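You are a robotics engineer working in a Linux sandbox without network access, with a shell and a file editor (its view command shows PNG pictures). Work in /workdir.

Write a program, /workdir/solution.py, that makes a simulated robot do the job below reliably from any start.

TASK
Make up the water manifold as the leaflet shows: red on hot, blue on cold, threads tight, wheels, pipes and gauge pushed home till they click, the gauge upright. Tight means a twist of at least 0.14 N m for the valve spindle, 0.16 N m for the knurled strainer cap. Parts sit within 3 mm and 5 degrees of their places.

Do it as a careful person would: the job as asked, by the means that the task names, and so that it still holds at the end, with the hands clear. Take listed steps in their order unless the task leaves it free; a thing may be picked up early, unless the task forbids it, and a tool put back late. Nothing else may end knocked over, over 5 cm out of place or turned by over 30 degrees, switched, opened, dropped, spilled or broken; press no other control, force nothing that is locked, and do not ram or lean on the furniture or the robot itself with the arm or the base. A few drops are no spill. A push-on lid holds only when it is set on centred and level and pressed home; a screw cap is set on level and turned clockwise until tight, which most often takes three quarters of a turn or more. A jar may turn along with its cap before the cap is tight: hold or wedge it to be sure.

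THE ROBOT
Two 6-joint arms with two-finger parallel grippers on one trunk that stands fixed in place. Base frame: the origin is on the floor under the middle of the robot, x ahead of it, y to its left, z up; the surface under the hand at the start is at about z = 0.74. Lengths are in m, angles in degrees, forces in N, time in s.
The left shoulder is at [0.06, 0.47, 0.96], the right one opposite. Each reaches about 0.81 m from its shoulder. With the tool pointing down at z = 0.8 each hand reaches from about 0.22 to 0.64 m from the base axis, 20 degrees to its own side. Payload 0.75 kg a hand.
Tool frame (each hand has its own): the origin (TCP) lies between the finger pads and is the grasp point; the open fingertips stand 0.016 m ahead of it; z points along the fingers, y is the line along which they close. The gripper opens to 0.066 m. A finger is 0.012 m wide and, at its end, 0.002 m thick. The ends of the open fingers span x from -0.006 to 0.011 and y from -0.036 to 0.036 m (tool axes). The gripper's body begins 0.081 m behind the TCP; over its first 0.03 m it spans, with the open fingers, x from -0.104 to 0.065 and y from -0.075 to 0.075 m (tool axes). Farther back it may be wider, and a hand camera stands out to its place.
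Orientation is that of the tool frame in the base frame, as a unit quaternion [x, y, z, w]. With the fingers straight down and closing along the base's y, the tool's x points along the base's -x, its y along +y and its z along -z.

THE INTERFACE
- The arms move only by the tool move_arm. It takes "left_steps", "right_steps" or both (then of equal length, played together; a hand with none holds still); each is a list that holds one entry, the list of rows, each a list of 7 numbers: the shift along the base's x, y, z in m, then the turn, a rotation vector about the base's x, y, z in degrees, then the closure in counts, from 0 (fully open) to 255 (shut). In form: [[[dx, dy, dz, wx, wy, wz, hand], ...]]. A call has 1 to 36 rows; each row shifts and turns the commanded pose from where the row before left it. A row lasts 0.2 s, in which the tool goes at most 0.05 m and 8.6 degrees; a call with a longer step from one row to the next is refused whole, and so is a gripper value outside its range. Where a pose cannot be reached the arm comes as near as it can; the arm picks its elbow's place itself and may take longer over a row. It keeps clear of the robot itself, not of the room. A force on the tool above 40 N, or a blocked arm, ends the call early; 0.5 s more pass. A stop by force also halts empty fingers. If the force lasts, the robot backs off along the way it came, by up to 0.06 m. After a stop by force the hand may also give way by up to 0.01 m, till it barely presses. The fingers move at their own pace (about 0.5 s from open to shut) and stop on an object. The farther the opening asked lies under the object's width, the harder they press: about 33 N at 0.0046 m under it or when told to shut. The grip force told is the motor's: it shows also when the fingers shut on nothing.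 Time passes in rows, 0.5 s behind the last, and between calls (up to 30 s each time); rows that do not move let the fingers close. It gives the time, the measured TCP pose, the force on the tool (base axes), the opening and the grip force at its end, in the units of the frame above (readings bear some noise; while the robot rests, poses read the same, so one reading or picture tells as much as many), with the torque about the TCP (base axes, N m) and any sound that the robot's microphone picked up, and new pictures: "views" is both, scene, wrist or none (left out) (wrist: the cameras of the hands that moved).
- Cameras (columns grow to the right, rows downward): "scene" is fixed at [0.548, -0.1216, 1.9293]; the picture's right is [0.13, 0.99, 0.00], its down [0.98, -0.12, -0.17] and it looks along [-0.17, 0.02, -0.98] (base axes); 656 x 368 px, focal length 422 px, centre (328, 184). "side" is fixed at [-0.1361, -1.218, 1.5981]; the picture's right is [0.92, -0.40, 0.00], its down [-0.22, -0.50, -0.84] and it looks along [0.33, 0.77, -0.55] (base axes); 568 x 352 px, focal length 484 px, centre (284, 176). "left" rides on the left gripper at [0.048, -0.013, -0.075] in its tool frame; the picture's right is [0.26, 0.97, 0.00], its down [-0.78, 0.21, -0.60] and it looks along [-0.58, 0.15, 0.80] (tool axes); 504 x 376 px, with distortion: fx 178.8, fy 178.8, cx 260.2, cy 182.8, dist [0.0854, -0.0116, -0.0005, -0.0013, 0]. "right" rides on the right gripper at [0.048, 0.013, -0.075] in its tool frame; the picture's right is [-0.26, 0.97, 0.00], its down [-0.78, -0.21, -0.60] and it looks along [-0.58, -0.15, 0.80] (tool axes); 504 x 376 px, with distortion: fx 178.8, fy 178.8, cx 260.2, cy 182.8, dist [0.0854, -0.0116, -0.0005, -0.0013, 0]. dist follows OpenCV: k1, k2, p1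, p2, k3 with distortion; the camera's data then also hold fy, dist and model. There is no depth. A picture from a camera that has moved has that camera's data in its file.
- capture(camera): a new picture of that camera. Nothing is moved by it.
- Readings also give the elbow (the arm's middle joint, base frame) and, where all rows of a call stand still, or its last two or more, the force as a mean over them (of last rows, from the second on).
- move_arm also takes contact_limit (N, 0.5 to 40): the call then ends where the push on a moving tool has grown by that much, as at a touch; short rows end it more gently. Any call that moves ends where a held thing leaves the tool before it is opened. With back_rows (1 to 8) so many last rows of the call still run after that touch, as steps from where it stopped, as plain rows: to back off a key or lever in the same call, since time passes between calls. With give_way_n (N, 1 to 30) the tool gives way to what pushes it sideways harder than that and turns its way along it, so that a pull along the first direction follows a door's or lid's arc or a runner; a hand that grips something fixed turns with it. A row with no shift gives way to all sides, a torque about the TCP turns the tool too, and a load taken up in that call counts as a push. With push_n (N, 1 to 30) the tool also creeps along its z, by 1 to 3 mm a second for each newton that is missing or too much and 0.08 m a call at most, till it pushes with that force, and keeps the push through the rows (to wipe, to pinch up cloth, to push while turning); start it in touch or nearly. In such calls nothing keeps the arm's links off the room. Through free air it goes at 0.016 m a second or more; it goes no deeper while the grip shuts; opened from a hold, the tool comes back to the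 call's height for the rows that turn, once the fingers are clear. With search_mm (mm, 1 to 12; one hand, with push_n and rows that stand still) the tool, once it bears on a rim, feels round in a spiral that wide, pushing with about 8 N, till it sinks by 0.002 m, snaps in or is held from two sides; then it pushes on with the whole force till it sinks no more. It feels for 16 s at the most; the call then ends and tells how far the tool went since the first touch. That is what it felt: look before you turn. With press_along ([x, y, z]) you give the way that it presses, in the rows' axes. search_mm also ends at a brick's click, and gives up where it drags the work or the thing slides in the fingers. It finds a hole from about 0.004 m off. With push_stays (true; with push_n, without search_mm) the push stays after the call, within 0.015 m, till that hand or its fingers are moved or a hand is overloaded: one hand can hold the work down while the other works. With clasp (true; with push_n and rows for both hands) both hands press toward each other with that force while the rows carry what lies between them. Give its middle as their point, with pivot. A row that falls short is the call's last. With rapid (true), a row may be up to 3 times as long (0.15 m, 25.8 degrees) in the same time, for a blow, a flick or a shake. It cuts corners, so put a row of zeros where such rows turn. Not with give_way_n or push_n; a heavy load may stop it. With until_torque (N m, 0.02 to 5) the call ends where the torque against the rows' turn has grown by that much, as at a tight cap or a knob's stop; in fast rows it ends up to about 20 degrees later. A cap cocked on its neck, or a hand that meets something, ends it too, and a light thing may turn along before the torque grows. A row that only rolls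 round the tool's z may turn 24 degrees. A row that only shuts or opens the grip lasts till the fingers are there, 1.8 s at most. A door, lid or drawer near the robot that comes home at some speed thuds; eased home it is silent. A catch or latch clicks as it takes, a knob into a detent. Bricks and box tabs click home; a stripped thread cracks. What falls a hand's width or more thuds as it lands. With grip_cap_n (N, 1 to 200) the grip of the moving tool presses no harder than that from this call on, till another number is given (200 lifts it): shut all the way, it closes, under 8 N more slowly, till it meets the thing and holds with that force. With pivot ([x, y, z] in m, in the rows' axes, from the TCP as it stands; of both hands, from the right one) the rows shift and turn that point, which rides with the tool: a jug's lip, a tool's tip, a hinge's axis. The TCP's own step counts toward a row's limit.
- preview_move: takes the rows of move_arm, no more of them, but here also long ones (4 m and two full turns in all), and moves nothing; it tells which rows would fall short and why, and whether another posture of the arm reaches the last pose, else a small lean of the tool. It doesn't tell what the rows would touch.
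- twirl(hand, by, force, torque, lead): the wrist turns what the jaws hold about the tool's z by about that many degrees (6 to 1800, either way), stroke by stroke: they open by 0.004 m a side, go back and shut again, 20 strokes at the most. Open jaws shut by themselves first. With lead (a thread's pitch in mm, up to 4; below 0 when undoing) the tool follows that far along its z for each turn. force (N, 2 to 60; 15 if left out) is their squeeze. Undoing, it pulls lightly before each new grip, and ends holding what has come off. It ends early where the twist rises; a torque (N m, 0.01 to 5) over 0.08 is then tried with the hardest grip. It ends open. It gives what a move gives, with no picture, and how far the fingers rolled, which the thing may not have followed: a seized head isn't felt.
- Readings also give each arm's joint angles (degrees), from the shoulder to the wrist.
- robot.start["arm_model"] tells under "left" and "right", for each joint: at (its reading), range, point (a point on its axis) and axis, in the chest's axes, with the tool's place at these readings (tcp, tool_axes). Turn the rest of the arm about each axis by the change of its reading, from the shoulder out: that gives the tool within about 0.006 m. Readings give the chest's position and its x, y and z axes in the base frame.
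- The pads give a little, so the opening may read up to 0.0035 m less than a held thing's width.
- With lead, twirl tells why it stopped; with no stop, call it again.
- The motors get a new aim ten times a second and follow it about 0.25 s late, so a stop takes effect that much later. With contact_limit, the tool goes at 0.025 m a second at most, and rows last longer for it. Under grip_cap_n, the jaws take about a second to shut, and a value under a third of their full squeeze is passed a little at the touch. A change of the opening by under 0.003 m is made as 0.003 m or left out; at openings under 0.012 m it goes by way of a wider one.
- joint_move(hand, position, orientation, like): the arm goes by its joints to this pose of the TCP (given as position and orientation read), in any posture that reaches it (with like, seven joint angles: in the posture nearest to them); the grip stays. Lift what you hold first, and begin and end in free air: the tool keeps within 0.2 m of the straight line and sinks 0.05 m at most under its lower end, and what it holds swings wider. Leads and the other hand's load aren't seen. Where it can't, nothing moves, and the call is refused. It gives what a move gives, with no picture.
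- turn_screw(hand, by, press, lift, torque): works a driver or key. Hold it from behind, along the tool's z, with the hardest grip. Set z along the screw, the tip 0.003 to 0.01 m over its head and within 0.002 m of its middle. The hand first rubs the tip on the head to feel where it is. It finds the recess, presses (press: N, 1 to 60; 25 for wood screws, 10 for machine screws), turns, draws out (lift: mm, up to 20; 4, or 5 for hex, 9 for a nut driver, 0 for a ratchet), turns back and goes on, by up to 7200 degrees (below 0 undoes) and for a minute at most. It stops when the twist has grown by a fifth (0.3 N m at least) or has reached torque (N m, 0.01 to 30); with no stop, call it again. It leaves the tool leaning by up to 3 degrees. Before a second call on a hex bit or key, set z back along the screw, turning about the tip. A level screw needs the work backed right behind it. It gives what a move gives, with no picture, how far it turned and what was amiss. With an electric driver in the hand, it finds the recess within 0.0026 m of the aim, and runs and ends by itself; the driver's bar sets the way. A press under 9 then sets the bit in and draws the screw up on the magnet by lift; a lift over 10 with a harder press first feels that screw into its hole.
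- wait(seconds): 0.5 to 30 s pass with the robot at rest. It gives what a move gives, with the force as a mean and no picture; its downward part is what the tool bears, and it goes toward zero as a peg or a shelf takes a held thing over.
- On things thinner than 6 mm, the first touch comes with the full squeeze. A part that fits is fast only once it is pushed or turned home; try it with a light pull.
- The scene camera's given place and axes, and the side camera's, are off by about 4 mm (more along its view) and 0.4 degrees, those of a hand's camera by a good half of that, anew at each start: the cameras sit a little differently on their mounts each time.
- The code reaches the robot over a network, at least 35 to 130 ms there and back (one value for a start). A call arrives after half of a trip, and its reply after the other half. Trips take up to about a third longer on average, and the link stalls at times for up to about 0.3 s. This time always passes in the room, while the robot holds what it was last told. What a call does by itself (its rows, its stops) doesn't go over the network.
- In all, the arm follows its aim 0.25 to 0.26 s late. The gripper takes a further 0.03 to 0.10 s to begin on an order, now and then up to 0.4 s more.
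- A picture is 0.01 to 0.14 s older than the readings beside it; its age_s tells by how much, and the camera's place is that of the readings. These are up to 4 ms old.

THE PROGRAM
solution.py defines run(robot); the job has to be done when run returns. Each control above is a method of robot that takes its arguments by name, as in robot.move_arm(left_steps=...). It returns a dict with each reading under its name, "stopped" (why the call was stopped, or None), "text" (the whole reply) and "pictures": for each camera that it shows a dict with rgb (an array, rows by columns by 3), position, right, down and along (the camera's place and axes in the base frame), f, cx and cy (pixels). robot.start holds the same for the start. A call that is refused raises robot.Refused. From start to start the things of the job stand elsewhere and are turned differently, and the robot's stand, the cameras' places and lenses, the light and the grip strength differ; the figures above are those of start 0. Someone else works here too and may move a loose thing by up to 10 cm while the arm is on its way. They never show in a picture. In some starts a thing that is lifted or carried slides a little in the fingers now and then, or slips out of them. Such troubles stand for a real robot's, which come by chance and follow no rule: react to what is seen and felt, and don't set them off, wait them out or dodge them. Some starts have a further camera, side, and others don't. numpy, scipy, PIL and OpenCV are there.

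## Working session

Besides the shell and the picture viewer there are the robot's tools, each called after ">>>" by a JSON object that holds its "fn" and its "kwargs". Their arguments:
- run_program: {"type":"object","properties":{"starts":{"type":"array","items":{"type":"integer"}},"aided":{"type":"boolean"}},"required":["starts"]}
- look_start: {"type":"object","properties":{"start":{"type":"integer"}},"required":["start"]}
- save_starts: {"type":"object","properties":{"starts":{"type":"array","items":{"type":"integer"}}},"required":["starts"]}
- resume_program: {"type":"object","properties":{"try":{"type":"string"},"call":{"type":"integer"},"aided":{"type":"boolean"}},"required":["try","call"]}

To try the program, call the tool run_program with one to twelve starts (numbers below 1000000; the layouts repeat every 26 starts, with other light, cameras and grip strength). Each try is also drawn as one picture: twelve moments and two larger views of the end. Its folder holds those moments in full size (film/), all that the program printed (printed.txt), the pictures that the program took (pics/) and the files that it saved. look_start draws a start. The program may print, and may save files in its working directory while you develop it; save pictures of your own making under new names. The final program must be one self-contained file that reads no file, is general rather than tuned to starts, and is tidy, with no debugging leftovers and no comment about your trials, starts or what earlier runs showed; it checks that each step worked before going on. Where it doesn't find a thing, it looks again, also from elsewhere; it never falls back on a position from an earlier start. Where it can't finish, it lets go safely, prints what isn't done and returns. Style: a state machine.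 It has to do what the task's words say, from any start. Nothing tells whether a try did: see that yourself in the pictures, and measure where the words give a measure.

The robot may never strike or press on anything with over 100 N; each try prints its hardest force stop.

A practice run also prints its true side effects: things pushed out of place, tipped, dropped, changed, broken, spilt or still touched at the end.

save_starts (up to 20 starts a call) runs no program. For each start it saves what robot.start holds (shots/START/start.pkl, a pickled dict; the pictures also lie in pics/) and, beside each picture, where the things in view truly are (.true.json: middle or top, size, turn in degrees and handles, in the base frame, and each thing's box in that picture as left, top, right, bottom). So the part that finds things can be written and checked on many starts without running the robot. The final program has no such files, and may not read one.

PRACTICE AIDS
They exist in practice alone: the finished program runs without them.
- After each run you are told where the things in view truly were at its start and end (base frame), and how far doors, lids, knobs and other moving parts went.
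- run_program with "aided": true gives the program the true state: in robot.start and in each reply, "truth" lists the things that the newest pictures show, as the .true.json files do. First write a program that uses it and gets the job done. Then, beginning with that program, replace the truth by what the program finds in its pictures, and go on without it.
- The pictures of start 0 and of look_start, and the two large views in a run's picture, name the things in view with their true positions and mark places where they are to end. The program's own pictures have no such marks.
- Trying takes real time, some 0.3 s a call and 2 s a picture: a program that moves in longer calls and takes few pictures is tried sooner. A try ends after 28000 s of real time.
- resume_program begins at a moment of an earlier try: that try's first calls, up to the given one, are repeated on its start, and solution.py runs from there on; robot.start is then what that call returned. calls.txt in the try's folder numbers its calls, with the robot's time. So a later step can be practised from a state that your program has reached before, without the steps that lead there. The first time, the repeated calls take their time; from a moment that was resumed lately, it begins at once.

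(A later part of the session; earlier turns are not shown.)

```bash
cd /workdir; cat dev/plain.py; cat dev/harness.py; cat exp/first.py exp/part.py; cat build.sh; cat dev/replay.py; ls runs/052_start1055/pics | grep -E '^18[1-6]'
```

```text
"""Rebuilds views from the saved pictures of a plain run, with the calibration of a harness run on the same start."""
from replay import *
import json
def pic(run,name):
    d=json.load(open(f'/workdir/runs/{run}/pics/{name}.json')); d['rgb']=cv2.imread(f'/workdir/runs/{run}/pics/{name}.png')[...,::-1].copy(); return d
class Fake: pass
def rebuild(F,run,name,opening=MAX_OPENING):
    p=pic(run,name); side=name.split('_')[1]; cal=F.bench.calibration
    if side=='scene': return View(p,F.hands.scene_error@given_pose(p))
    (_,q,given),_,_=next(s for s in cal.sightings if s[0][0]==side)
    tool=given_pose(p)@(forward(side,q).inv()@given).inv()
    a=Fake(); a.side=side; a.q=inverse(side,tool,np.zeros(6)); a.opening=opening; a.tool=forward(side,a.q+F.hands.arms[side].offset)
    return cal.view(a,p)
"""Development wrapper: logs, records and checkpoints the state machine."""
import pickle, time, sys, os, io, builtins
import lib
from truthy import *
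np.set_printoptions(precision=1,suppress=True,linewidth=200)
KINDS=[SPINDLES,*WHEELS.values(),STRAINERS,CAPS,GAUGES,*PIPES.values()]
SHAPES=[MANIFOLD,BOARD,CRADLE,SPINDLE,WHEEL,STRAINER,CAP,GAUGE,PIPE]
def kind_of(t):
    n=t['name']; c=n.split()[0]
    return SPINDLES if 'spindle' in n else WHEELS[c] if 'wheel' in n else PIPES[c] if 'pipe' in n else STRAINERS if 'mesh' in n else CAPS if 'cap' in n else GAUGES if 'gauge' in n else None
KNOWN=('t:','left_','right_','chest','left joints','right joints','stops so far','truth')
class Rec:
    def __init__(s,robot,n=0): s._r=robot; s.start=robot.start; s.Refused=robot.Refused; s.n=n; s.truth=[]; s.t=0
    def __getattr__(s,name):
        def call(**k):
            try: r=getattr(s._r,name)(**k)
            except s.Refused as e: log('  refused',name,str(e)[:150]); raise
            s.n+=1; s.t=r.get('t',s.t)
            if name=='capture': s.truth=r.get('truth') or []
            ex=[l[:200] for l in r['text'].split('\n') if not l.startswith(KNOWN)] if name!='capture' else []
            if ex or r.get('stopped'): log('  !',s.n,name,r.get('stopped') or '',*ex)
            return r
        return call
class P(pickle.Pickler):
    def persistent_id(s,o):
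        if isinstance(o,Rec): return 'robot'
        for i,k in enumerate(KINDS+SHAPES):
            if o is k: return i
class U(pickle.Unpickler):
    robot=None
    def persistent_load(s,i): return s.robot if i=='robot' else (KINDS+SHAPES)[i]
def dump(o,f):
    with open(f,'wb') as h: P(h).dump(o)
def load(f,robot=None):
    u=U(open(f,'rb')); u.robot=robot; return u.load()
LOG=None
def log(*a):
    global LOG
    LOG=LOG or open('log.txt','w'); builtins.print(*a,file=LOG,flush=True)
def say(*a): log('>>',*a); builtins.print(*a,flush=True) if 'done' not in str(a[0])[-5:] else None
def wrapm(owner,name,after):
    f=getattr(owner,name)
    def g(*a,**k):
        r=f(*a,**k); after(r,*a,**k); return r
    g.__name__=name; setattr(owner,name,g)
def install(F):
    R=F.robot; lib.print=say; os.makedirs('dv',exist_ok=True)
    def near(kind,p):
        ts=[t for t in R.truth if kind_of(t) is kind]
        return min(ts,key=lambda t:norm(np.array(t['centre'])-p)) if ts else None
    def err(kind,pose):
        m=pose.apply(kind.shape.middle); t=near(kind,m)
        return '' if not t else 'err %s tilt %d yaw %d'%((m-t['centre'])*1000,t['tilt'],t['yaw'])
    def keep(v,h):
        b=h.bench; d=dict(v.__dict__); d.pop('image'); d['rgb']=cv2.imencode('.png',v.rgb)[1]
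        dump(dict(view=d,truth=R.truth,state=F.statename,job=F.job,held=h.held and (h.held.kind,h.held.pose),bench=b and {k:x for k,x in b.__dict__.items() if k!='calibration'},manifold=b and b.manifold),'dv/v%04d.pkl'%R.n)
    wrapm(Hands,'look',keep); wrapm(Hands,'overhead',keep)
    wrapm(Calibration,'sight',lambda r,c,v:log('  sight',R.n,v.source[0],r and (round(r.score,2),r.count)))
    wrapm(Calibration,'locate',lambda r,c,v,o:log('  locate',R.n,'FAIL' if r is c.manifold else (r.apply(c.manifold.local(v.tool.p))-v.tool.p)*1000))
    wrapm(Search,'parts',lambda r,s,*a:log('  parts',R.n,*['%s%s%.2f%s'%(p.kind.name.split()[-1][:2],'*' if p.sure else '',p.score,'' if not R.truth else (lambda t:'?' if not t or norm(p.middle-t['centre'])>.012 else 'F' if angle_between(p.pose.axis,truth_pose(t).axis)>.3 else '')(near(p.kind,p.middle))) for p in r]))
    wrapm(lib,'find_held',lambda r,v,k,e,o:log('  held',R.n,'%.2f'%r.score,r.count,v.tool.R.T@(r.pose.p-e.p)*1000,v.tool.R.T@to_vector(r.pose.R@e.R.T)/DEG,err(k,r.pose)))
    wrapm(lib,'find_seated',lambda r,v,j,m,o:log('  seated',R.n,'%.2f'%r.score,r.count,r.pose and (m@j.seat).local(r.pose.p)*1000,r.pose and err(j.kind,r.pose)))
    wrapm(lib,'read_dial',lambda r,v,p:log('  dial',R.n,r and round(heading(r.R[:,0])/DEG,1),err(GAUGES,p)))
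    wrapm(Hands,'align',lambda r,h,j:log('  in seat',r[0].local(h.held.pose.p)*1000,'tilt %.1f'%(angle_between(r[0].axis,h.held.pose.axis)/DEG)))
    wrapm(Hands,'seize',lambda r,h,k,p,t,w:log('  seize',R.n,'open %.1f'%(h.arm.opening*1000),(h.arm.tool.p-t.p)*1000,err(k,p)))
    wrapm(Hands,'sink',lambda r,h,*a:log('  sink',R.n,'%.1f'%(r*1000),*TRACE) or TRACE.clear())
    wrapm(Hands,'stroke',lambda r,h,*a:log('  stroke',R.n,round(r[0]/DEG),r[1],*TRACE) or TRACE.clear())
    TRACE=[]
    def pressed(r,a,path,f,p):
        d=(a.tool.p-path[-1].p)*1000
        TRACE.append('F%.0f:%.1f/%.0f'%(norm(f),a.tool.p@unit(f)*1000%100,-np.array(a.reply[a.side+'_ft_force'])@unit(f)) if len(path)==2 else '%.1f/%.2f/%.1f'%(a.opening*1000,-a.torque@a.tool.axis,norm(d)))
    wrapm(Arm,'press',pressed)
    def brief(c):
        return 'none' if not c else '%s %.1f q%s'%(c.side,c.cost,np.round(c.q/DEG).astype(int))
    def fetched(c,b,parts,f,d=True):
        t=c and c.part.pose@c.grasp
        log('  fetch',parts[0].kind.name if parts else 'nothing',brief(c),*(() if not c else ('direct' if c.direct else 'lay',(b.manifold.local(c.part.middle)*1000).round(),'tilt%.0f w%.0f skew%.0f lean%.0f'%(angle_between(c.part.pose.axis,Z)/DEG,c.width*1000,90-angle_between(c.grasp.R[:,1],Z)/DEG,angle_between(t.axis,-Z)/DEG))))
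    wrapm(lib,'plan_shove',lambda c,*a:c and log('  fetch','shove',brief(c),(c.move[:2]*1000).round(),'to',(F.bench.manifold.local(c.end.middle)*1000).round()))
    wrapm(Staging,'plan',lambda c,*a:c and F.statename=='lay' and log('  fetch','laying',brief(c),'tip',a[4:],'tilt%.0f'%(angle_between(c.pose.axis,Z)/DEG)))
    wrapm(lib,'plan_fetch',fetched)
    wrapm(lib,'plan_strokes',lambda c,*a:log('  strokes',brief(c),c and (round(c.lean/DEG),round(c.span/DEG))))
def drive(robot,checkpoint=None,stop=None,patch=None):
    if checkpoint:
        R=Rec(robot); F,name,R.n=load(checkpoint,R); state=getattr(F,name)
    else:
        R=Rec(robot); F=Fitter(R); state=F.set_up
    install(F); t0=time.time()
    if patch: state=patch(F) or state
    while state:
        F.statename=state.__name__
        if F.statename not in ('scout',): dump((F,F.statename,R.n),'dv/s%04d_%s.pkl'%(R.n,F.statename))
        log('[%d t%.0f real%.0f cpu%.0f]'%(R.n,R.t,time.time()-t0,time.process_time()),F.statename,F.job.name if F.job else '')
        if stop and stop(F): break
        state=F.step(state)
    say('undone',[j.name for j in F.bench.jobs if not j.done],'calls',R.n,'real %.0f'%(time.time()-t0),'cpu %.0f'%time.process_time())
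    return F
import os
os.environ['OMP_NUM_THREADS']=os.environ['OPENBLAS_NUM_THREADS']='1'
from harness import *
def run(robot):
    f=Arm.swing
    def g(a,q,splits=3):
        q0=a.q.copy()
        try: return f(a,q,splits)
        finally: log('  swing',a.side,q0/DEG,'->',q/DEG,'got',a.q/DEG,'off',a.offset/DEG,'F',a.reply[a.side+'_ft_force'],a.reply[a.side+'_ft_torque'])
    Arm.swing=g
    drive(robot,stop=lambda F:F.statename=='scout')
import os
os.environ['OMP_NUM_THREADS']=os.environ['OPENBLAS_NUM_THREADS']='1'
from harness import *
def run(robot):
    drive(robot,stop=lambda F:F.statename=='screw')
#!/bin/bash
# usage: build.sh [experiment file]   (with one, solution.py is the experiment and imports dev/lib.py)
cd /workdir
out=dev/lib.py; : > $out
first=1
for f in src/m[0-9]*.py; do [ $first = 1 ] || printf '\n\n' >> $out; cat $f >> $out; first=0; done
if [ -n "$1" ]; then { echo "import sys; sys.path.insert(0,'/workdir/dev')"; cat "$1"; } > solution.py; else cp $out solution.py; fi
python -m py_compile $out solution.py
from harness import *
from recs import crop,grid
import glob,re
def V(run,n):
    d=load(f'/workdir/runs/{run}/dv/v{n:04d}.pkl'); v=View.__new__(View); v.__dict__.update(d['view']); v.rgb=cv2.imdecode(v.rgb,1); v.image=v.rgb.astype(np.float32)
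    v.__dict__.setdefault('carried',[]); v.truth,v.state,v.job,v.held,v.n,v.run=d['truth'],d['state'],d['job'],d['held'],n,run
    if d['bench']:
        B=Bench.__new__(Bench); B.table=Pose([.2,-.6,.74]); B.__dict__.update(d['bench']); B.calibration=Calibration({},d['manifold']); v.bench=B
    return v
def numbers(run): return sorted(int(f[-8:-4]) for f in glob.glob(f'/workdir/runs/{run}/dv/v*.pkl'))
def S(run,n,name=None):
    f=sorted(glob.glob(f'/workdir/runs/{run}/dv/s{n:04d}_{name or "*"}.pkl'))[-1]; return load(f)[0]
def draw(v,items,p=None,half=.045,size=400,text=''):
    im,pr=crop(v,items[0][1].apply(items[0][0].middle) if p is None else p,half,size)
    for (sh,po),col in zip(items,[(0,255,0),(255,0,255),(0,255,255),(255,255,0)]*9):
        for u in pr(po.apply(v.outline(sh,po,[it for it in items if it[1] is not po])[:,:3])): cv2.circle(im,tuple(np.round(u*8).astype(int).tolist()),7,col,-1,cv2.LINE_AA,3)
    cv2.putText(im,text or '%s %d'%(v.run[-7:],v.n),(2,14),0,.45,(255,255,0)); return im
def insertions(run):
    """lists of views from the grasp to the first view inside the seat"""
    cur=[]
    for n in numbers(run):
        v=V(run,n)
        if v.held and v.state in('pick','insert'):
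            if v.state=='pick': cur=[]
            cur.append(v)
        else:
            if len(cur)>3 and cur[-1].state=='insert': yield cur
            cur=[]
1816_right.json
1816_right.png
1819_right.json
1819_right.png
181_left.json
181_left.png
1821_right.json
1821_right.png
1823_right.json
1823_right.png
1830_right.json
1830_right.png
1833_right.json
1833_right.png
1835_right.json
1835_right.png
1837_right.json
1837_right.png
1843_right.json
1843_right.png
184_left.json
184_left.png
1852_right.json
1852_right.png
1854_right.json
1854_right.png
1856_right.json
1856_right.png
1858_scene.json
1858_scene.png
1860_left.json
1860_left.png
1864_left.json
1864_left.png
1867_right.json
1867_right.png
```

```bash
cd /workdir; python - <<'E'
import cv2,numpy as np
P='runs/052_start1055/pics/%s.png'
ims=[cv2.imread(P%n) for n in ['1816_right','1819_right','1821_right','1843_right','1852_right','1854_right','1856_right','1867_right']]
for im,n in zip(ims,['1816','1819','1821','1843','1852','1854','1856','1867']): cv2.putText(im,n,(3,15),0,.5,(0,255,0))
cv2.imwrite('/tmp/a.png',np.vstack([np.hstack(ims[:4]),np.hstack(ims[4:])]))
E
```

```text
(no output)
```

View /tmp/a.png

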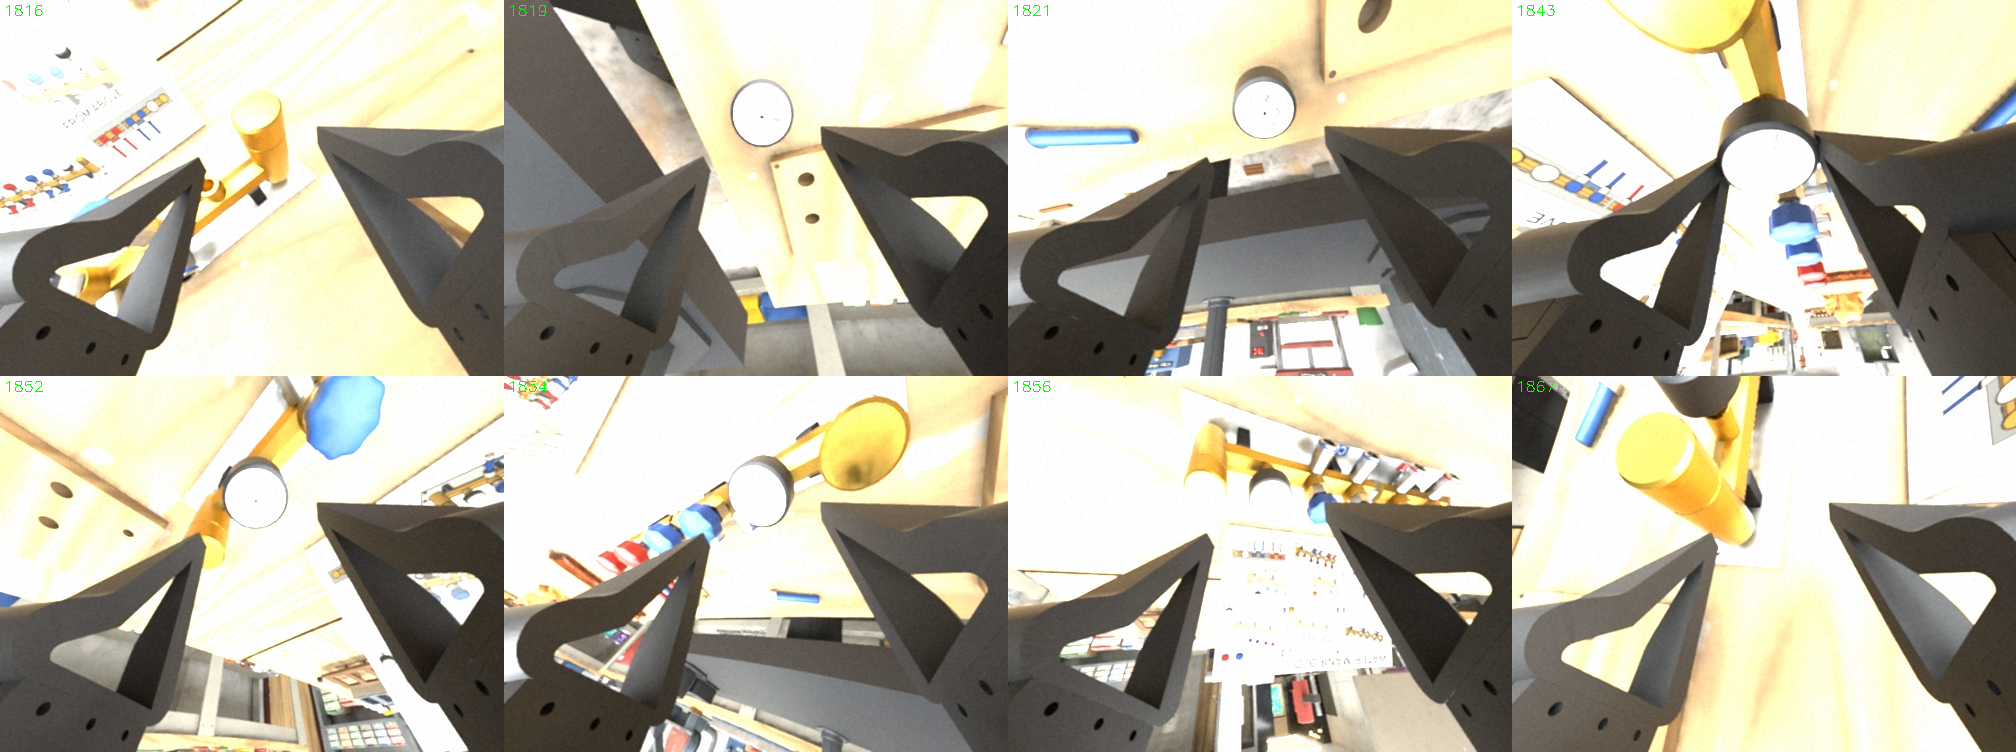

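```bash
cd /workdir; ls runs/052_start1055/pics | grep png | sort -n | awk -F_ '$1>1856' | tr '\n' ' ' | head -c 3000; python - <<'E'
import cv2,numpy as np,glob
P='runs/052_start1055/pics/%s.png'
fs=sorted([f for f in glob.glob(P%'*_left') if int(f.split('/')[-1].split('_')[0])>1856],key=lambda f:int(f.split('/')[-1].split('_')[0]))
fs=fs[::max(1,len(fs)//8)][:8]
ims=[cv2.imread(f) for f in fs]
for im,n in zip(ims,fs): cv2.putText(im,n.split('/')[-1],(3,15),0,.5,(0,255,0))
cv2.imwrite('/tmp/a.png',np.vstack([np.hstack(ims[:4]),np.hstack(ims[4:])]))
c=[]
for n,(x,y) in [('1819_right',(258,113)),('1821_right',(256,105)),('1852_right',(255,118)),('1854_right',(255,116)),('1843_right',(256,160))]:
    im=cv2.imread(P%n)[y-45:y+45,x-45:x+45]
    a=cv2.resize(im,None,fx=4,fy=4,interpolation=cv2.INTER_NEAREST)
    b=np.clip(255-(255-a.astype(float))*6,0,255).astype(np.uint8)
    c.append(np.vstack([a,b]))
cv2.imwrite('/tmp/b.png',np.hstack(c))
E
```

```text
1858_scene.png 1860_left.png 1864_left.png 1867_right.png 1871_right.png 1874_left.png 1876_left.png 1878_left.png 1882_right.png 1886_right.png 1889_left.png 1891_left.png 1893_left.png 1896_left.png 1898_left.png 1900_left.png 1903_right.png 1907_right.png 1911_right.png 1915_right.png 1918_right.png 1921_right.png 1925_right.png 1929_right.png 1933_right.png 1937_right.png 1940_right.png 1944_right.png 1948_right.png 1952_right.png 1955_right.png 1958_left.png 1961_left.png 1964_left.png 1967_left.png 1969_left.png 1972_left.png 1974_left.png 1976_left.png 1979_right.png 1982_left.png 1986_left.png 1989_left.png 1992_left.png 1995_left.png 1998_left.png 2001_left.png 2004_left.png 2007_left.png 2011_left.png 2013_left.png 2015_left.png 2017_scene.png 2019_left.png 2021_left.png 2024_right.png 2027_left.png 2030_left.png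 2032_left.png 2035_left.png 2038_left.png 2041_left.png 2044_left.png 2048_left.png 2052_right.png 2055_left.png 2057_left.png 2059_left.png 2061_left.png 2064_left.png 2067_right.png 2071_right.png 2075_right.png 2079_right.png 2083_right.png 2087_right.png 2091_right.png 2095_right.png 2098_right.png 2103_right.png 2108_left.png 2112_right.png 2116_left.png 2118_left.png 2121_left.png 2124_left.png 2127_left.png 2130_left.png 2132_left.png 2134_left.png 2144_scene.png 2147_left.png 2149_left.png 2151_left.png 2154_right.png 2157_right.png 2160_left.png 2162_left.png 2164_left.png 2166_left.png 2168_left.png 2171_left.png 2174_left.png 2178_right.png 2182_left.png 2185_right.png 2189_right.png 2192_right.png 2195_right.png 2198_right.png 2202_left.png 2205_left.png 2208_left.png 2210_left.png 2213_left.png 2216_left.png 2219_left.png 2221_left.png 2224_left.png 2228_left.png 2232_left.png 2237_left.png 2242_left.png 2244_left.png 2248_right.png 2252_left.png 2256_left.png 2259_right.png 2262_right.png 2266_right.png 2270_right.png 2273_right.png 2275_right.png 2279_right.png 2282_right.png 2284_right.png 2288_right.png 2290_scene.png 2292_left.png 2295_right.png 2298_left.png 2301_left.png 2304_left.png 2307_left.png 2309_left.png 2311_left.png 2314_left.png 2316_left.png 2321_left.png 2323_left.png 2333_left.png 2337_left.png 2339_left.png 2344_left.png 2349_left.png 2357_left.png 2360_left.png 2362_left.png 2365_left.png 2375_left.png 2378_left.png 2381_left.png 2383_left.png 2385_scene.png 2387_left.png 2390_right.png 2393_left.png 2396_left.png 2398_left.png 2400_left.png 2404_right.png 2407_left.png 2409_left.png 2411_left.png 2414_left.png 2417_left.png 2421_left.png 2424_left.png 2427_left.png 2430_left.png 2434_left.png 2437_left.png 2440_left.png 2442_left.png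 2444_scene.png 2446_left.png 2448_left.png 2451_right.png 2454_left.png 2457_left.png 2459_left.png 2464_left.png 2468_left.png 2470_left.png 2472_left.png 2481_left.png 2491_left.png 2495_right.png 2497_right.png 2502_right.png 2504_right.png 2506_right.png 2508_right.png 2515_right.png 2528_right.png 2534_left.png 2536_left.png 2541_left.png 2543_left.png 2545
```

View /tmp/a.png

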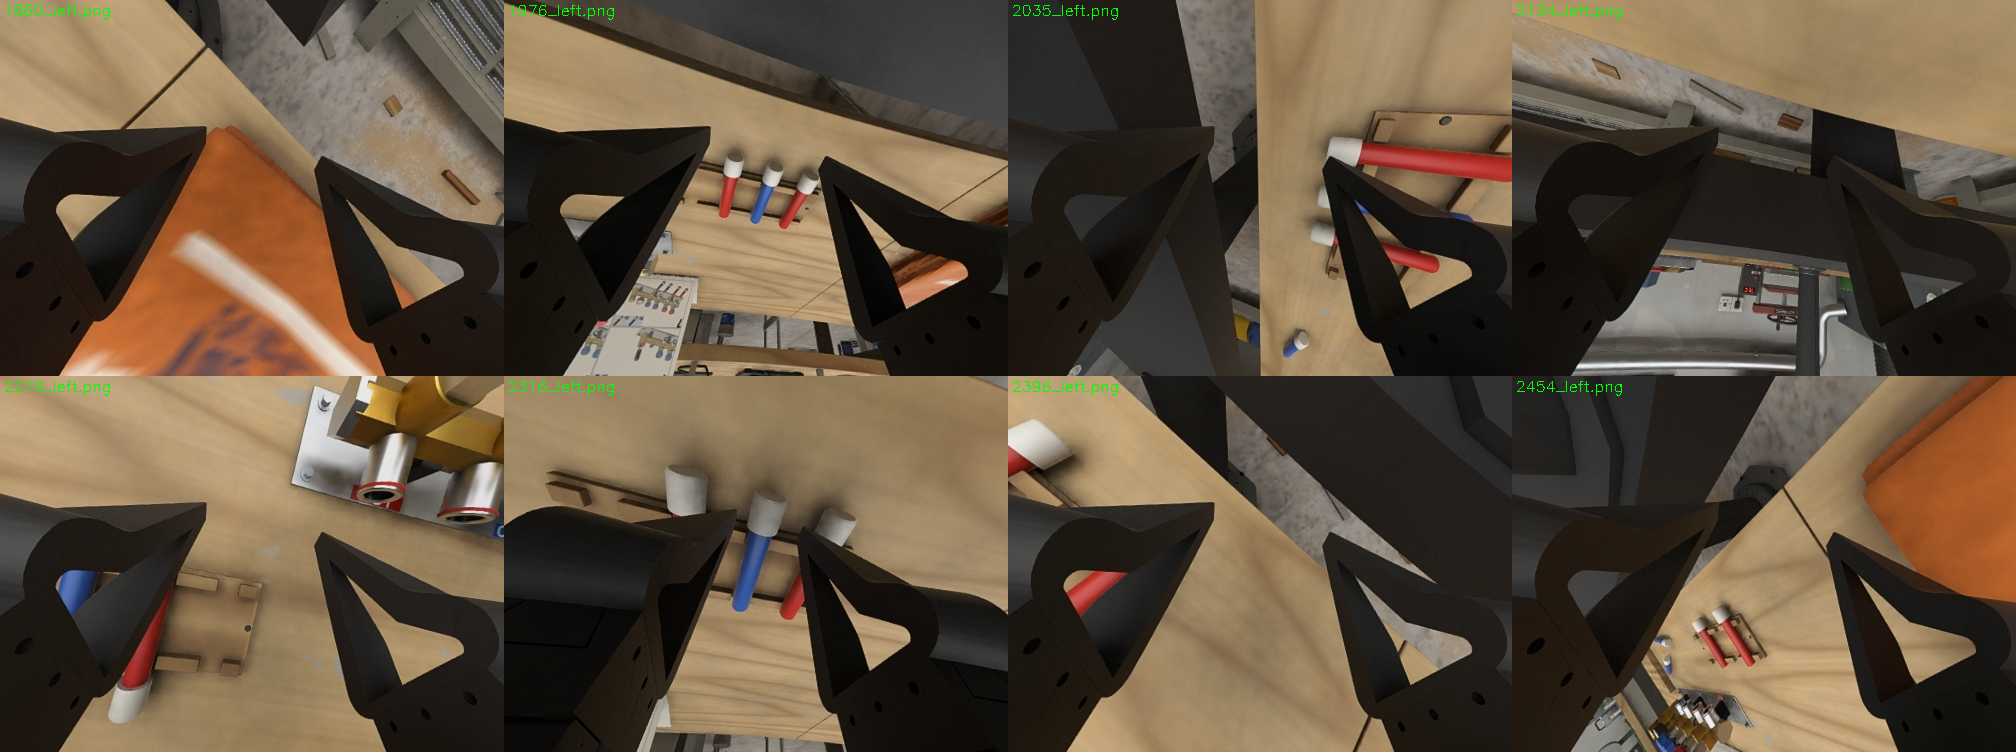

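View /tmp/b.png

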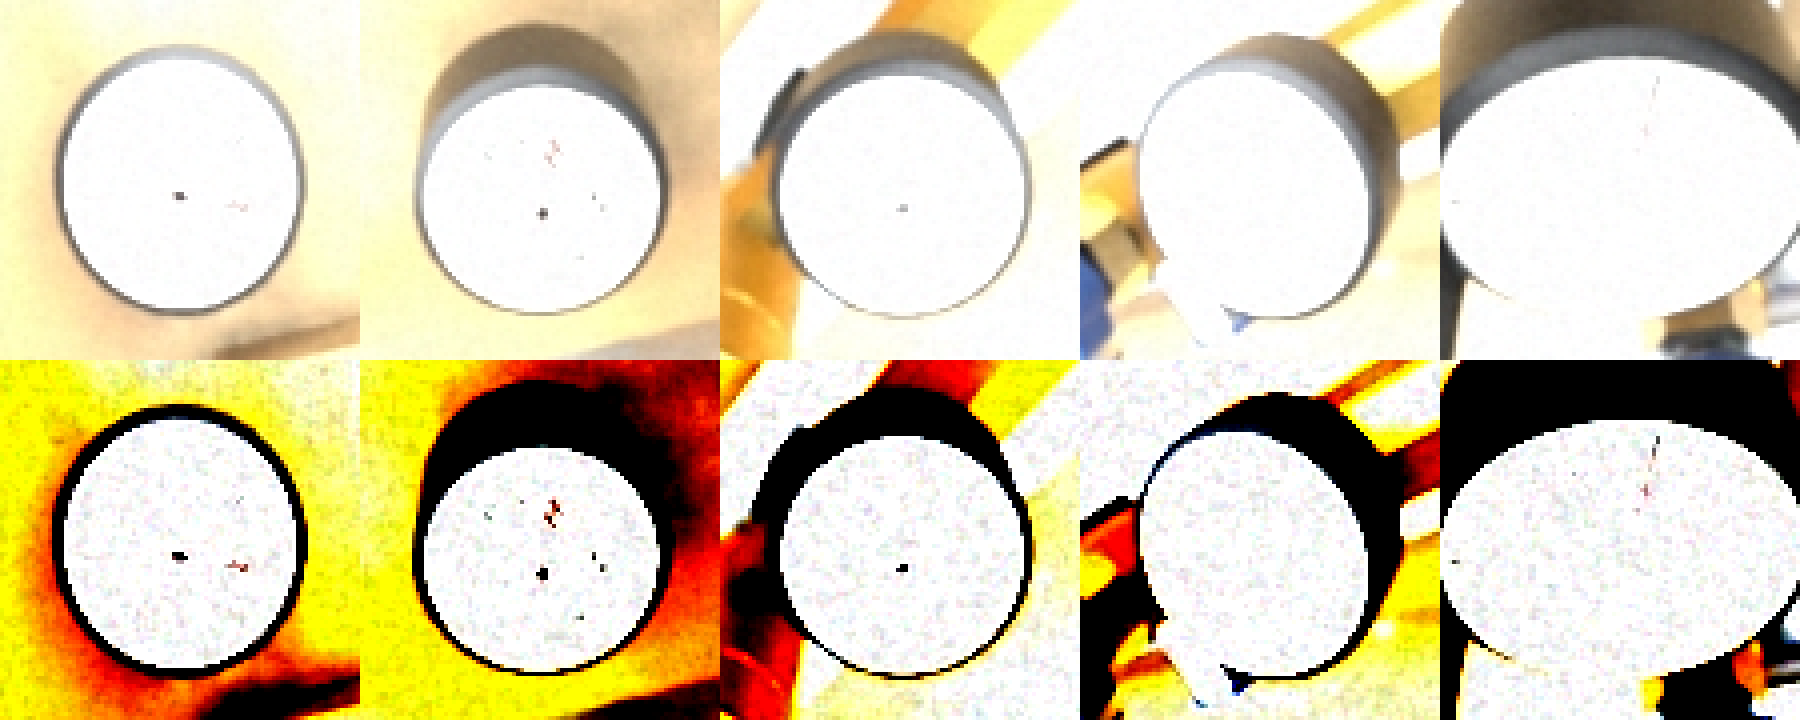

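```bash
cd /workdir; cat src/m8_hands.py; grep -n "^def \|^class " src/m7_plan.py
```

```text
# ---------------------------------------------------------------- handling

TURNING_GRIP = {SPINDLES: 16, CAPS: 18, GAUGES: 200}
TIGHT_TWIST = 0.25
FLATS, CAMMED = 23.9 * MM, 1.2 * MM
END_FOR_END = Pose(Z * 39 * MM, rot_y(np.pi))


class Held:
    """A part between an arm's fingers."""

    def __init__(self, arm, kind, pose):
        self.arm, self.kind, self.width = arm, kind, arm.opening
        self.place = self.gripped = squared(arm.tool.inv() @ pose)
        self.stood, self.tumbled = pose.axis[2] > 0.9, is_tumbled(kind, pose)
        self.seen = False
        self.troubles = 0

    @property
    def pose(self):
        return self.arm.tool @ self.place

    @property
    def gone(self):
        return self.arm.opening < 0.5 * self.width

    def tool_for(self, pose):
        return pose @ self.place.inv()


class Hands:
    """The two arms with their cameras. One works while the other stays parked."""

    def __init__(self, robot):
        self.robot = robot
        self.arms = {side: Arm(robot, side) for side in SIDES}
        self.arm = self.held = self.bench = None
        self.scene_error = Pose()

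    def overhead(self):
        picture = self.robot.capture(camera='scene')['pictures']['scene']
        return View(picture, self.scene_error @ given_pose(picture))

    def look(self):
        picture = self.robot.capture(camera=self.arm.side)['pictures'][self.arm.side]
        view = self.bench.calibration.view(self.arm, picture)
        view.carried = [(self.held.kind.shape, self.held.pose)] if self.held else []
        return view

    @property
    def load(self):
        return self.held.place.apply(self.held.kind.shape.corners) if self.held else np.zeros((0, 3))

    def travel(self, side, q, opening=None):
        if self.arm and self.arm.side != side:
            self.park()
        arm = self.arm = self.arms[side]
        if q is None:
            raise Trouble(f'a pose is out of the reach of the {side} arm')
        if opening is not None and opening < arm.opening - 1 * MM:
            arm.grip(opening)
        for station in route(side, arm.q + arm.offset, q, self.bench.terrain(), arm.opening, self.load):
            arm.swing(station - arm.offset)
        if opening is not None and opening > arm.opening + 1 * MM:
            arm.grip(opening)

    def park(self):
        if self.arm:
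            self.travel(self.arm.side, parking(self.arm.side))
            self.arm = None

    def view_of(self, target, slant, used):
        """A close view of the target from a place other than the used ones, to which it is added."""
        handicaps = {side: 1.5 * (arm is not self.arm) for side, arm in self.arms.items()
                     if arm is self.arm or not self.held}
        plan = plan_view(target, slant, self.bench.terrain(), handicaps, used, self.load)
        if not plan:
            return None
        self.travel(plan.side, plan.q, None if self.held else MAX_OPENING)
        view = self.look()
        used.append(view.pose.p)
        return view

    def rise(self, height):
        arm = self.arm
        goal = arm.tool.shifted(way_back(arm.tool) * height)
        if arm.solve(goal) is None:
            goal = forward(arm.side, arm.q + arm.offset - np.array([0, height / 0.5, 0, 0, 0, 0]))
        arm.go(goal)

    def seize(self, kind, pose, tool, width):
        """Comes down on a part and shuts the fingers on it."""
        arm = self.arm
        arm.arrive(tool, way_back(tool))
        arm.grip(0, grip_cap_n=kind.squeeze)
        if abs(arm.opening - width) > 4.5 * MM:
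            raise Trouble(f'the fingers did not close on the {kind.name} as they should')
        self.held = Held(arm, kind, pose)

    def release(self):
        """Stops pressing, opens the fingers and lifts them clear."""
        arm, self.held = self.arm, None
        arm.relax()
        arm.grip(widened(arm.opening, 12 * MM))
        self.rise(0.05)

    def abandon(self):
        """Lets go of what may still be held, from just above whatever lies below it."""
        arm, drops = self.arm, np.arange(0, 0.7, 3 * MM)
        try:
            if self.held and not self.held.gone:
                skin = arm.tool.apply(np.vstack([hand_points(arm.opening)[0], self.load]))
                free = self.bench.terrain().clearance(skin - drops[:, None, None] * Z).min(1) > 3 * MM
                if free[:2].all():
                    arm.go(arm.tool.shifted(-Z * drops[free.argmin() - 1]))
        finally:
            self.release()

    def check_hold(self):
        """Looks how the part lies in the fingers now. Where they hide it, it is taken to lie as before."""
        held, view = self.held, self.look()
        if held.gone:
            raise Trouble(f'the {held.kind.name} has slipped out of the fingers')
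        fit = find_held(view, held.kind, held.pose, self.bench.assembly())
        if held.kind is SPINDLES:
            self.check_ends(view, fit.score)
        held.seen = fit.score > 0.3
        if held.seen:
            pose, gripped = fit.pose, self.arm.tool @ held.gripped
            if held.stood and norm(pose.p - gripped.p) < 4.5 * MM:
                pose = steadied(pose, gripped, held.kind.shape, view.pose.p)
            held.place = self.arm.tool.inv() @ pose
        return view

    def check_ends(self, view, score):
        """From afar a spindle's ends may be mistaken for each other; in the fingers they show plainly."""
        held = self.held
        fit = find_held(view, SPINDLES, held.pose @ END_FOR_END, self.bench.assembly())
        if fit.score > max(score + 0.13, 0.55):
            held.place = held.gripped = self.arm.tool.inv() @ fit.pose
            raise Trouble('the spindle lies the other way round in the fingers')

    def align(self, job):
        """The job's seat, and the tool pose that puts the held part straight onto its mouth."""
        held, view = self.held, self.check_hold()
        if not held.seen:
            raise Trouble(f'the {held.kind.name} is not seen in the fingers')
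        others = self.bench.assembly(job)[1:] + [(held.kind.shape, held.pose)]
        seat = self.bench.calibration.locate(view, others) @ job.seat
        return seat, held.tool_for(Pose(seat.p, shortest_turn(held.pose.axis, seat.axis) @ held.pose.R))

    def sink(self, mouth, axis, depth, least, most):
        """Presses the held part in from the tool pose at its mouth, harder only while it does not yield."""
        arm, force, clicks = self.arm, least, self.arm.clicks
        reached = (mouth.p - arm.tool.p) @ axis
        while reached < depth and force <= most and arm.clicks == clicks:
            arm.press([mouth.shifted(-axis * (reached + 1.5 * MM))] * 2, -axis * force, self.held.place.p)
            before, reached = reached, (mouth.p - arm.tool.p) @ axis
            force += 3 * (reached - before < 1.5 * MM)
        return reached

    def offer(self, job, nudge):
        """Sets the held part lightly into its seat from just above, this far off where the picture puts it."""
        seat, mouth = self.align(job)
        across = unit(np.cross(seat.axis, np.cross(mouth.R[:, 1], seat.axis)))
        mouth = mouth.shifted(np.c_[np.cross(across, seat.axis), across] @ nudge)
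        self.arm.go(mouth.shifted(seat.axis * 3 * MM), step=0.008)
        self.arm.follow([mouth.shifted(seat.axis * height * MM) for height in (2, 0, -1.5)], gain=0)
        self.sink(mouth, seat.axis, job.kind.entry + 1 * MM, 2, 11)

    def straddle(self, job, spans):
        """Sets the open fingers round a seated part, ready to turn it; gives the strokes' plan and centre."""
        collar, bench = Z * COLLAR[job.kind], self.bench
        centre = (bench.manifold @ job.pose).apply(collar)
        plan = plan_strokes(centre, job.kind.waist.width + 1.5 * MM, bench.terrain(job), spans)
        if not plan:
            raise Trouble(f'there is no room to turn the {job.name}')
        above = stroke_tools(centre + Z * 0.04, plan.start, plan.lean, plan.roll)
        self.travel(plan.side, inverse(plan.side, above, plan.q), plan.opening)
        centre = (bench.calibration.locate(self.look(), bench.assembly()[1:]) @ job.pose).apply(collar)
        self.arm.arrive(stroke_tools(centre, plan.start, plan.lean, plan.roll), Z)
        return plan, centre

    def stroke(self, kind, plan, centre):
        """Grips and turns along the planned arc till the part resists; gives the angle and whether it did."""
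        arm, angle = self.arm, 0.0
        arm.grip(0, grip_cap_n=TURNING_GRIP[kind])
        if abs(arm.opening - kind.waist.width) > 4.5 * MM:
            raise Trouble(f'the fingers did not close on the {kind.name} as they should')
        narrowest = arm.opening
        cornered = kind is SPINDLES and narrowest > FLATS + 0.5 * MM
        count = int(np.ceil(abs(plan.span) / ((16 if cornered else 31) * DEG)))
        for angles in np.linspace(0, plan.span, 4 * count + 1)[1:].reshape(count, 4):
            arm.press(list(stroke_tools(centre, plan.start - angles, plan.lean, plan.roll)), -3 * Z, pad_point())
            angle, narrowest = angles[-1], min(narrowest, arm.opening)
            twist = -arm.torque @ arm.tool.axis / np.cos(plan.lean)
            if twist > TIGHT_TWIST or (kind is SPINDLES and arm.opening - narrowest > CAMMED):
                return angle, True
        return angle, False

    def unwind(self, plan, centre, angle):
        """Takes the open fingers back to where the arc begins."""
        angles = np.linspace(angle, 0, int(abs(angle) / (7.5 * DEG)) + 2)[1:]
        self.arm.follow(list(stroke_tools(centre, plan.start - np.r_[angles, 0], plan.lean, plan.roll)))
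12:class Terrain:
54:def strain(q):
65:def reach_cost(side, sweeps):
73:def room_cost(terrain, sweeps, opening):
85:def sweep_cost(side, sweeps, terrain, opening):
92:def slant_cost(tools):
98:def way_back(tools):
104:def approach(tools):
110:def widened(width, margin):
114:class Choice:
125:def cheapest(choices):
129:def free_grips(part, skewed):
143:def squared(place):
149:def gripping(part, grips):
157:def plan_picks(side, part, grips, terrain, onward=0.0, count=1):
176:def seating_costs(side, job, manifold, terrain, grasps):
186:def spin_costs(kind):
191:def fitting_costs(side, job, manifold, terrain):
198:def plan_direct(part, terrain, fitting):
205:def bare_radius(terrain, spots, most, height):
212:def levelled(place):
218:class Staging:
273:def plan_relay(part, terrain, later, fitting, skewed):
289:def ease(part, terrain):
302:def shoves(part, terrain):
328:def plan_shove(side, place, options, terrain, crowded):
354:def stick_costs(bench, part):
363:def plan_fetch(bench, parts, fitting, direct=True):
374:def must_be_righted(part):
379:def pick_cost(part, terrain):
384:def gets_shut_in(bench, part):
393:def stroke_tools(centre, azimuths, lean, roll):
398:def plan_strokes(centre, width, terrain, spans):
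415:def aimed(targets, axes, distances):
420:def plan_view(target, slant, terrain, handicaps, used, load):
444:def calibration_postures(side, manifold, terrain, count):
461:def parking(side):
465:def route(side, start, goal, terrain, opening, load):
```

```bash
cd /workdir; sed -n 1,200p src/m7_plan.py
```

```text
# ---------------------------------------------------------------- planning

HAND_CAMERA = np.array([48, 0, -75]) * MM
CLEAR_SIGHT = unit([-0.3, 0, 1])
LEAST_SLACK = np.array([0, -2]) * MM
ABOVE_PARTS = 0.1
STAGE = np.array([0.34, 0, TABLE_Z])
STAND = Shape([Solid(0, 830, rectangle(-200, 205, -620, 620))] + [Solid(0, 1000, 75, (60, y, 0)) for y in (-470, 470)],
              500)


class Terrain:
    """The height of whatever stands on the bench, grown by several margins to tell clearances quickly.

    shunned: tool poses at which a grip has failed.
    """

    CELL, LOW, SIZE = 2 * MM, np.array([0.0, -0.9]), np.array([500, 900])
    MARGINS = np.array([0, 2, 4, 8, 14, 24], np.float32) * MM

    def __init__(self, things, shunned=()):
        self.shunned = shunned
        top = np.full(self.SIZE, TABLE_Z, np.float32)
        for shape, pose in things + [(STAND, Pose())]:
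            for solid, planes in zip(shape.solids, shape.planes):
                self.add(top, pose.apply(solid.corners()), planes[:, :3] @ pose.R.T, planes[:, 3], pose.p)
        self.levels = np.stack([cv2.dilate(top, disc(round(m / self.CELL))) for m in self.MARGINS], -1)

    def cells(self, points):
        return np.clip(np.round((points[..., :2] - self.LOW) / self.CELL).astype(int), 0, self.SIZE - 1)

    def add(self, top, corners, normals, offsets, origin):
        (i0, j0), (i1, j1) = self.cells(corners.min(0)), self.cells(corners.max(0)) + 1
        places = self.LOW + lattice(np.arange(i0, i1), np.arange(j0, j1)) * self.CELL
        slope = np.where(np.abs(normals[:, 2]) < 1e-6, 1e-6, normals[:, 2])
        z = (offsets + 0.4 * MM + normals @ origin - places @ normals[:, :2].T) / slope
        roof, floor = z[:, slope > 0].min(1), z[:, slope < 0].max(1)
        patch = top[i0:i1, j0:j1]
        np.maximum(patch, np.where(roof > floor, roof, 0).reshape(patch.shape), out=patch, casting='unsafe')

    def clearance(self, points):
        cells = self.cells(points)
        above = points[..., 2:].astype(np.float32) - self.levels[cells[..., 0], cells[..., 1]]
        return np.minimum(above, self.MARGINS).max(-1)

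    def slack(self, tools, opening, every=1):
        """How much more room than they need the fingertips have, and the rest of the hand."""
        points, need = (a[::every] for a in hand_points(opening))
        spare = self.clearance(tools.apply(points)) - need
        tips = points[:, 2] > -8 * MM
        return spare[..., tips].min(-1), spare[..., ~tips].min(-1)


def strain(q):
    """The cost of a posture: a straight elbow or wrist and joints near their ends make the arm imprecise."""
    q = np.degrees(q)
    room = (np.minimum(q - np.degrees(JOINT_MIN), np.degrees(JOINT_MAX) - q) * [1, 3, 1, 1, 1, 1]).min(-1)
    cost = sum(np.maximum(short, 0) ** 2 for short in (
        (58 - q[..., 2]) / 13, (26 - np.abs(q[..., 4])) / 7, (14 - room) / 4,
        (np.abs(q[..., 4]) - 85) / 10, (np.abs(q[..., 3]) - 100) / 50, (q[..., 2] - 150) / 8))
    bad = np.isnan(cost) | (q[..., 2] < 28) | (np.abs(q[..., 4]) < 9) | (room < 6)
    return np.where(bad, np.inf, cost)


def reach_cost(side, sweeps):
    """For each row of tool poses: the strain of going through them, and the posture to begin in."""
    q = postures(side, sweeps)
    jump = np.abs(np.diff(q, axis=-3)).max((-3, -1), initial=0)
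    cost = np.where(jump < 45 * DEG, strain(q).max(-2), np.inf)
    return cost.min(-1), np.where(cost[..., :1] <= cost[..., 1:], q[..., 0, 0, :], q[..., 0, 1, :])


def room_cost(terrain, sweeps, opening):
    """For each row of tool poses: the cost of how near the hand comes to things."""
    spare = np.ones((2, len(sweeps.p)))
    for every, step in lattice([11, 1], np.arange(sweeps.p.shape[1])[::-1]):
        free = np.flatnonzero((spare > LEAST_SLACK[:, None]).all(0))
        for k in np.array_split(free, len(free) // (300 * every) + 1):
            spare[:, k] = np.minimum(spare[:, k], terrain.slack(sweeps[k, step], opening, every))
    tips, rest = np.maximum(spare, LEAST_SLACK[:, None])
    cost = 2 * np.exp(-tips / (2 * MM)) + 6 * np.exp(-rest / (5 * MM)) + 12 * (rest < 0)
    return np.where((spare > LEAST_SLACK[:, None]).all(0), cost, np.inf)


def sweep_cost(side, sweeps, terrain, opening):
    cost, q = reach_cost(side, sweeps)
    possible = np.isfinite(cost)
    cost[possible] += room_cost(terrain, sweeps[possible], opening)
    return cost, q


def slant_cost(tools):
    """The cost of a hand that leans far, or has one finger lower than the other."""
    lean, tilt = angle_between(tools.axis, -Z) / DEG, np.arcsin(np.minimum(np.abs(tools.R[..., 2, 1]), 1)) / DEG
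    return np.where((lean < 72) & (tilt < 51), (np.maximum(lean - 35, 0) / 20) ** 2 + (tilt / 25) ** 2, np.inf)


def way_back(tools):
    """The way up that keeps a gripped thing midway between the fingers."""
    across = tools.R[..., 1]
    return unit(Z - across * across[..., 2:])


def approach(tools):
    """The way down to each tool pose: from where the camera has a good view, just above it, and there."""
    up = way_back(tools)
    return stack([tools.shifted(0.035 * (up - tools.axis)), tools.shifted(0.025 * up), tools], tools.p.ndim - 1)


def widened(width, margin):
    return min(width + margin, MAX_OPENING)


class Choice:
    """A planned use of one arm: its cost, the posture to begin in, and what else belongs to it."""

    def __init__(self, cost=np.inf, side=None, q=None, **details):
        self.cost, self.side, self.q = float(cost), side, q
        self.__dict__.update(details)

    def __bool__(self):
        return bool(np.isfinite(self.cost))


def cheapest(choices):
    return min(choices, key=lambda choice: choice.cost, default=Choice())


def free_grips(part, skewed):
    """Grips from all round that serve to move a part; a skewed one turns it square as the fingers shut."""
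    steps = (6, 3, 9) if skewed else (15, 10, 90)
    azimuth, lean, roll = np.radians(lattice(*map(range, (0, 0, 0), (360, 61, 360), steps))).T
    axes = part.pose.R.T @ tool_axes(azimuth, lean)
    axes = axes @ rot_z(heading(axes[:, 2]) + roll)
    for waist in part.kind.waists:
        skew = np.abs(np.degrees(angle_between(axes[..., 1], Z)) % 180 - 90)
        skew = 90 - skew if waist.endwise else skew
        k = (skew < (21 if skewed else 6)) & (angle_between(axes[..., 2], -Z) <= waist.lean)
        if k.any():
            yield waist.grips(axes[k], (skew[k] / 12) ** 2)


def squared(place):
    """Where a part at this place between the fingers ends up when they shut on it."""
    axis = place.axis
    return place.turned(shortest_turn(axis, axis * ([1, 0, 1] if abs(axis[1]) < 0.7 else Y)), pad_point(6))


def gripping(part, grips):
    """The tool poses for these grips, a little higher where the fingertips would graze what the part lies on."""
    tools = part.pose @ grips.grasps
    ends = lattice(FINGER[0, 1:3], np.array([-0.5, 0.5]) * (grips.width + 16 * MM), FINGER[:1, 0])
    height = tools.apply(ends)[..., 2].min(-1) - part.pose.apply(part.kind.shape.corners)[:, 2].min()
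    return tools.shifted(way_back(tools) * np.clip(3.5 * MM - height, 0, 2.5 * MM)[:, None])


def plan_picks(side, part, grips, terrain, onward=0.0, count=1):
    """The best few of these grips on the part, each with the opening to come in with."""
    tools = gripping(part, grips)
    grasps, sweeps = part.pose.inv() @ tools, approach(tools)
    cost, q = reach_cost(side, sweeps)
    cost += slant_cost(tools) + grips.costs
    for tool in terrain.shunned:
        cost += 8 * np.exp(-((tools.R - tool.R) ** 2).sum((1, 2)) / 0.4 - ((tools.p - tool.p) ** 2).sum(1) / 0.04 ** 2)
    room, openings = np.full(len(cost), np.inf), np.zeros(len(cost))
    for margin, extra in ((18 * MM, 0), (10 * MM, 2)):
        k = np.flatnonzero(np.isfinite(cost + onward) & (room > 2 + extra))
        tried = room_cost(terrain, sweeps[k], widened(grips.width, margin)) + extra
        openings[k[tried < room[k]]] = widened(grips.width, margin)
        room[k] = np.minimum(room[k], tried)
    own, total = cost + room, cost + room + onward
    return [Choice(total[k], side, q[k], own=own[k], part=part, grasp=grasps[k], width=grips.width, opening=openings[k])
            for k in np.argsort(total)[:count] if np.isfinite(total[k])]


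def seating_costs(side, job, manifold, terrain, grasps):
    """For each grip and each spin of the part: the cost of taking it into its seat, and the posture above it."""
    kind = job.kind
    depths = np.array([-0.03, 0, kind.home if kind.fixing == 'click' else kind.entry + 2 * MM])
    sweeps = manifold @ job.at(depths, SPINS[:, None]) @ grasps[:, None, None]
    flat = Pose(sweeps.p.reshape(-1, 3, 3), sweeps.R.reshape(-1, 3, 3, 3))
    cost, q = sweep_cost(side, flat, terrain, widened(kind.waist.width, 12 * MM))
    return (cost + slant_cost(flat[:, 0])).reshape(-1, len(SPINS)), q.reshape(-1, len(SPINS), 6)


def spin_costs(kind):
    askew = np.abs(wrap(SPINS - DIAL_UPRIGHT))
    return (2 * (askew > 0.01) + askew) * (kind is GAUGES)


def fitting_costs(side, job, manifold, terrain):
    """The cost of fitting the part with each of the grips that serve for that."""
    n = len(SPINS)
    table = seating_costs(side, job, manifold, terrain, job.kind.grips.grasps[::n])[0]
    return 1.5 * (table[:, (np.arange(n)[:, None] + np.arange(n)) % n] + spin_costs(job.kind)).min(2).ravel()


def plan_direct(part, terrain, fitting):
    """The best grip that takes a part from where it lies into its seat."""
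    best = cheapest(pick for side in SIDES for pick in plan_picks(side, part, part.kind.grips, terrain, fitting[side]))
```

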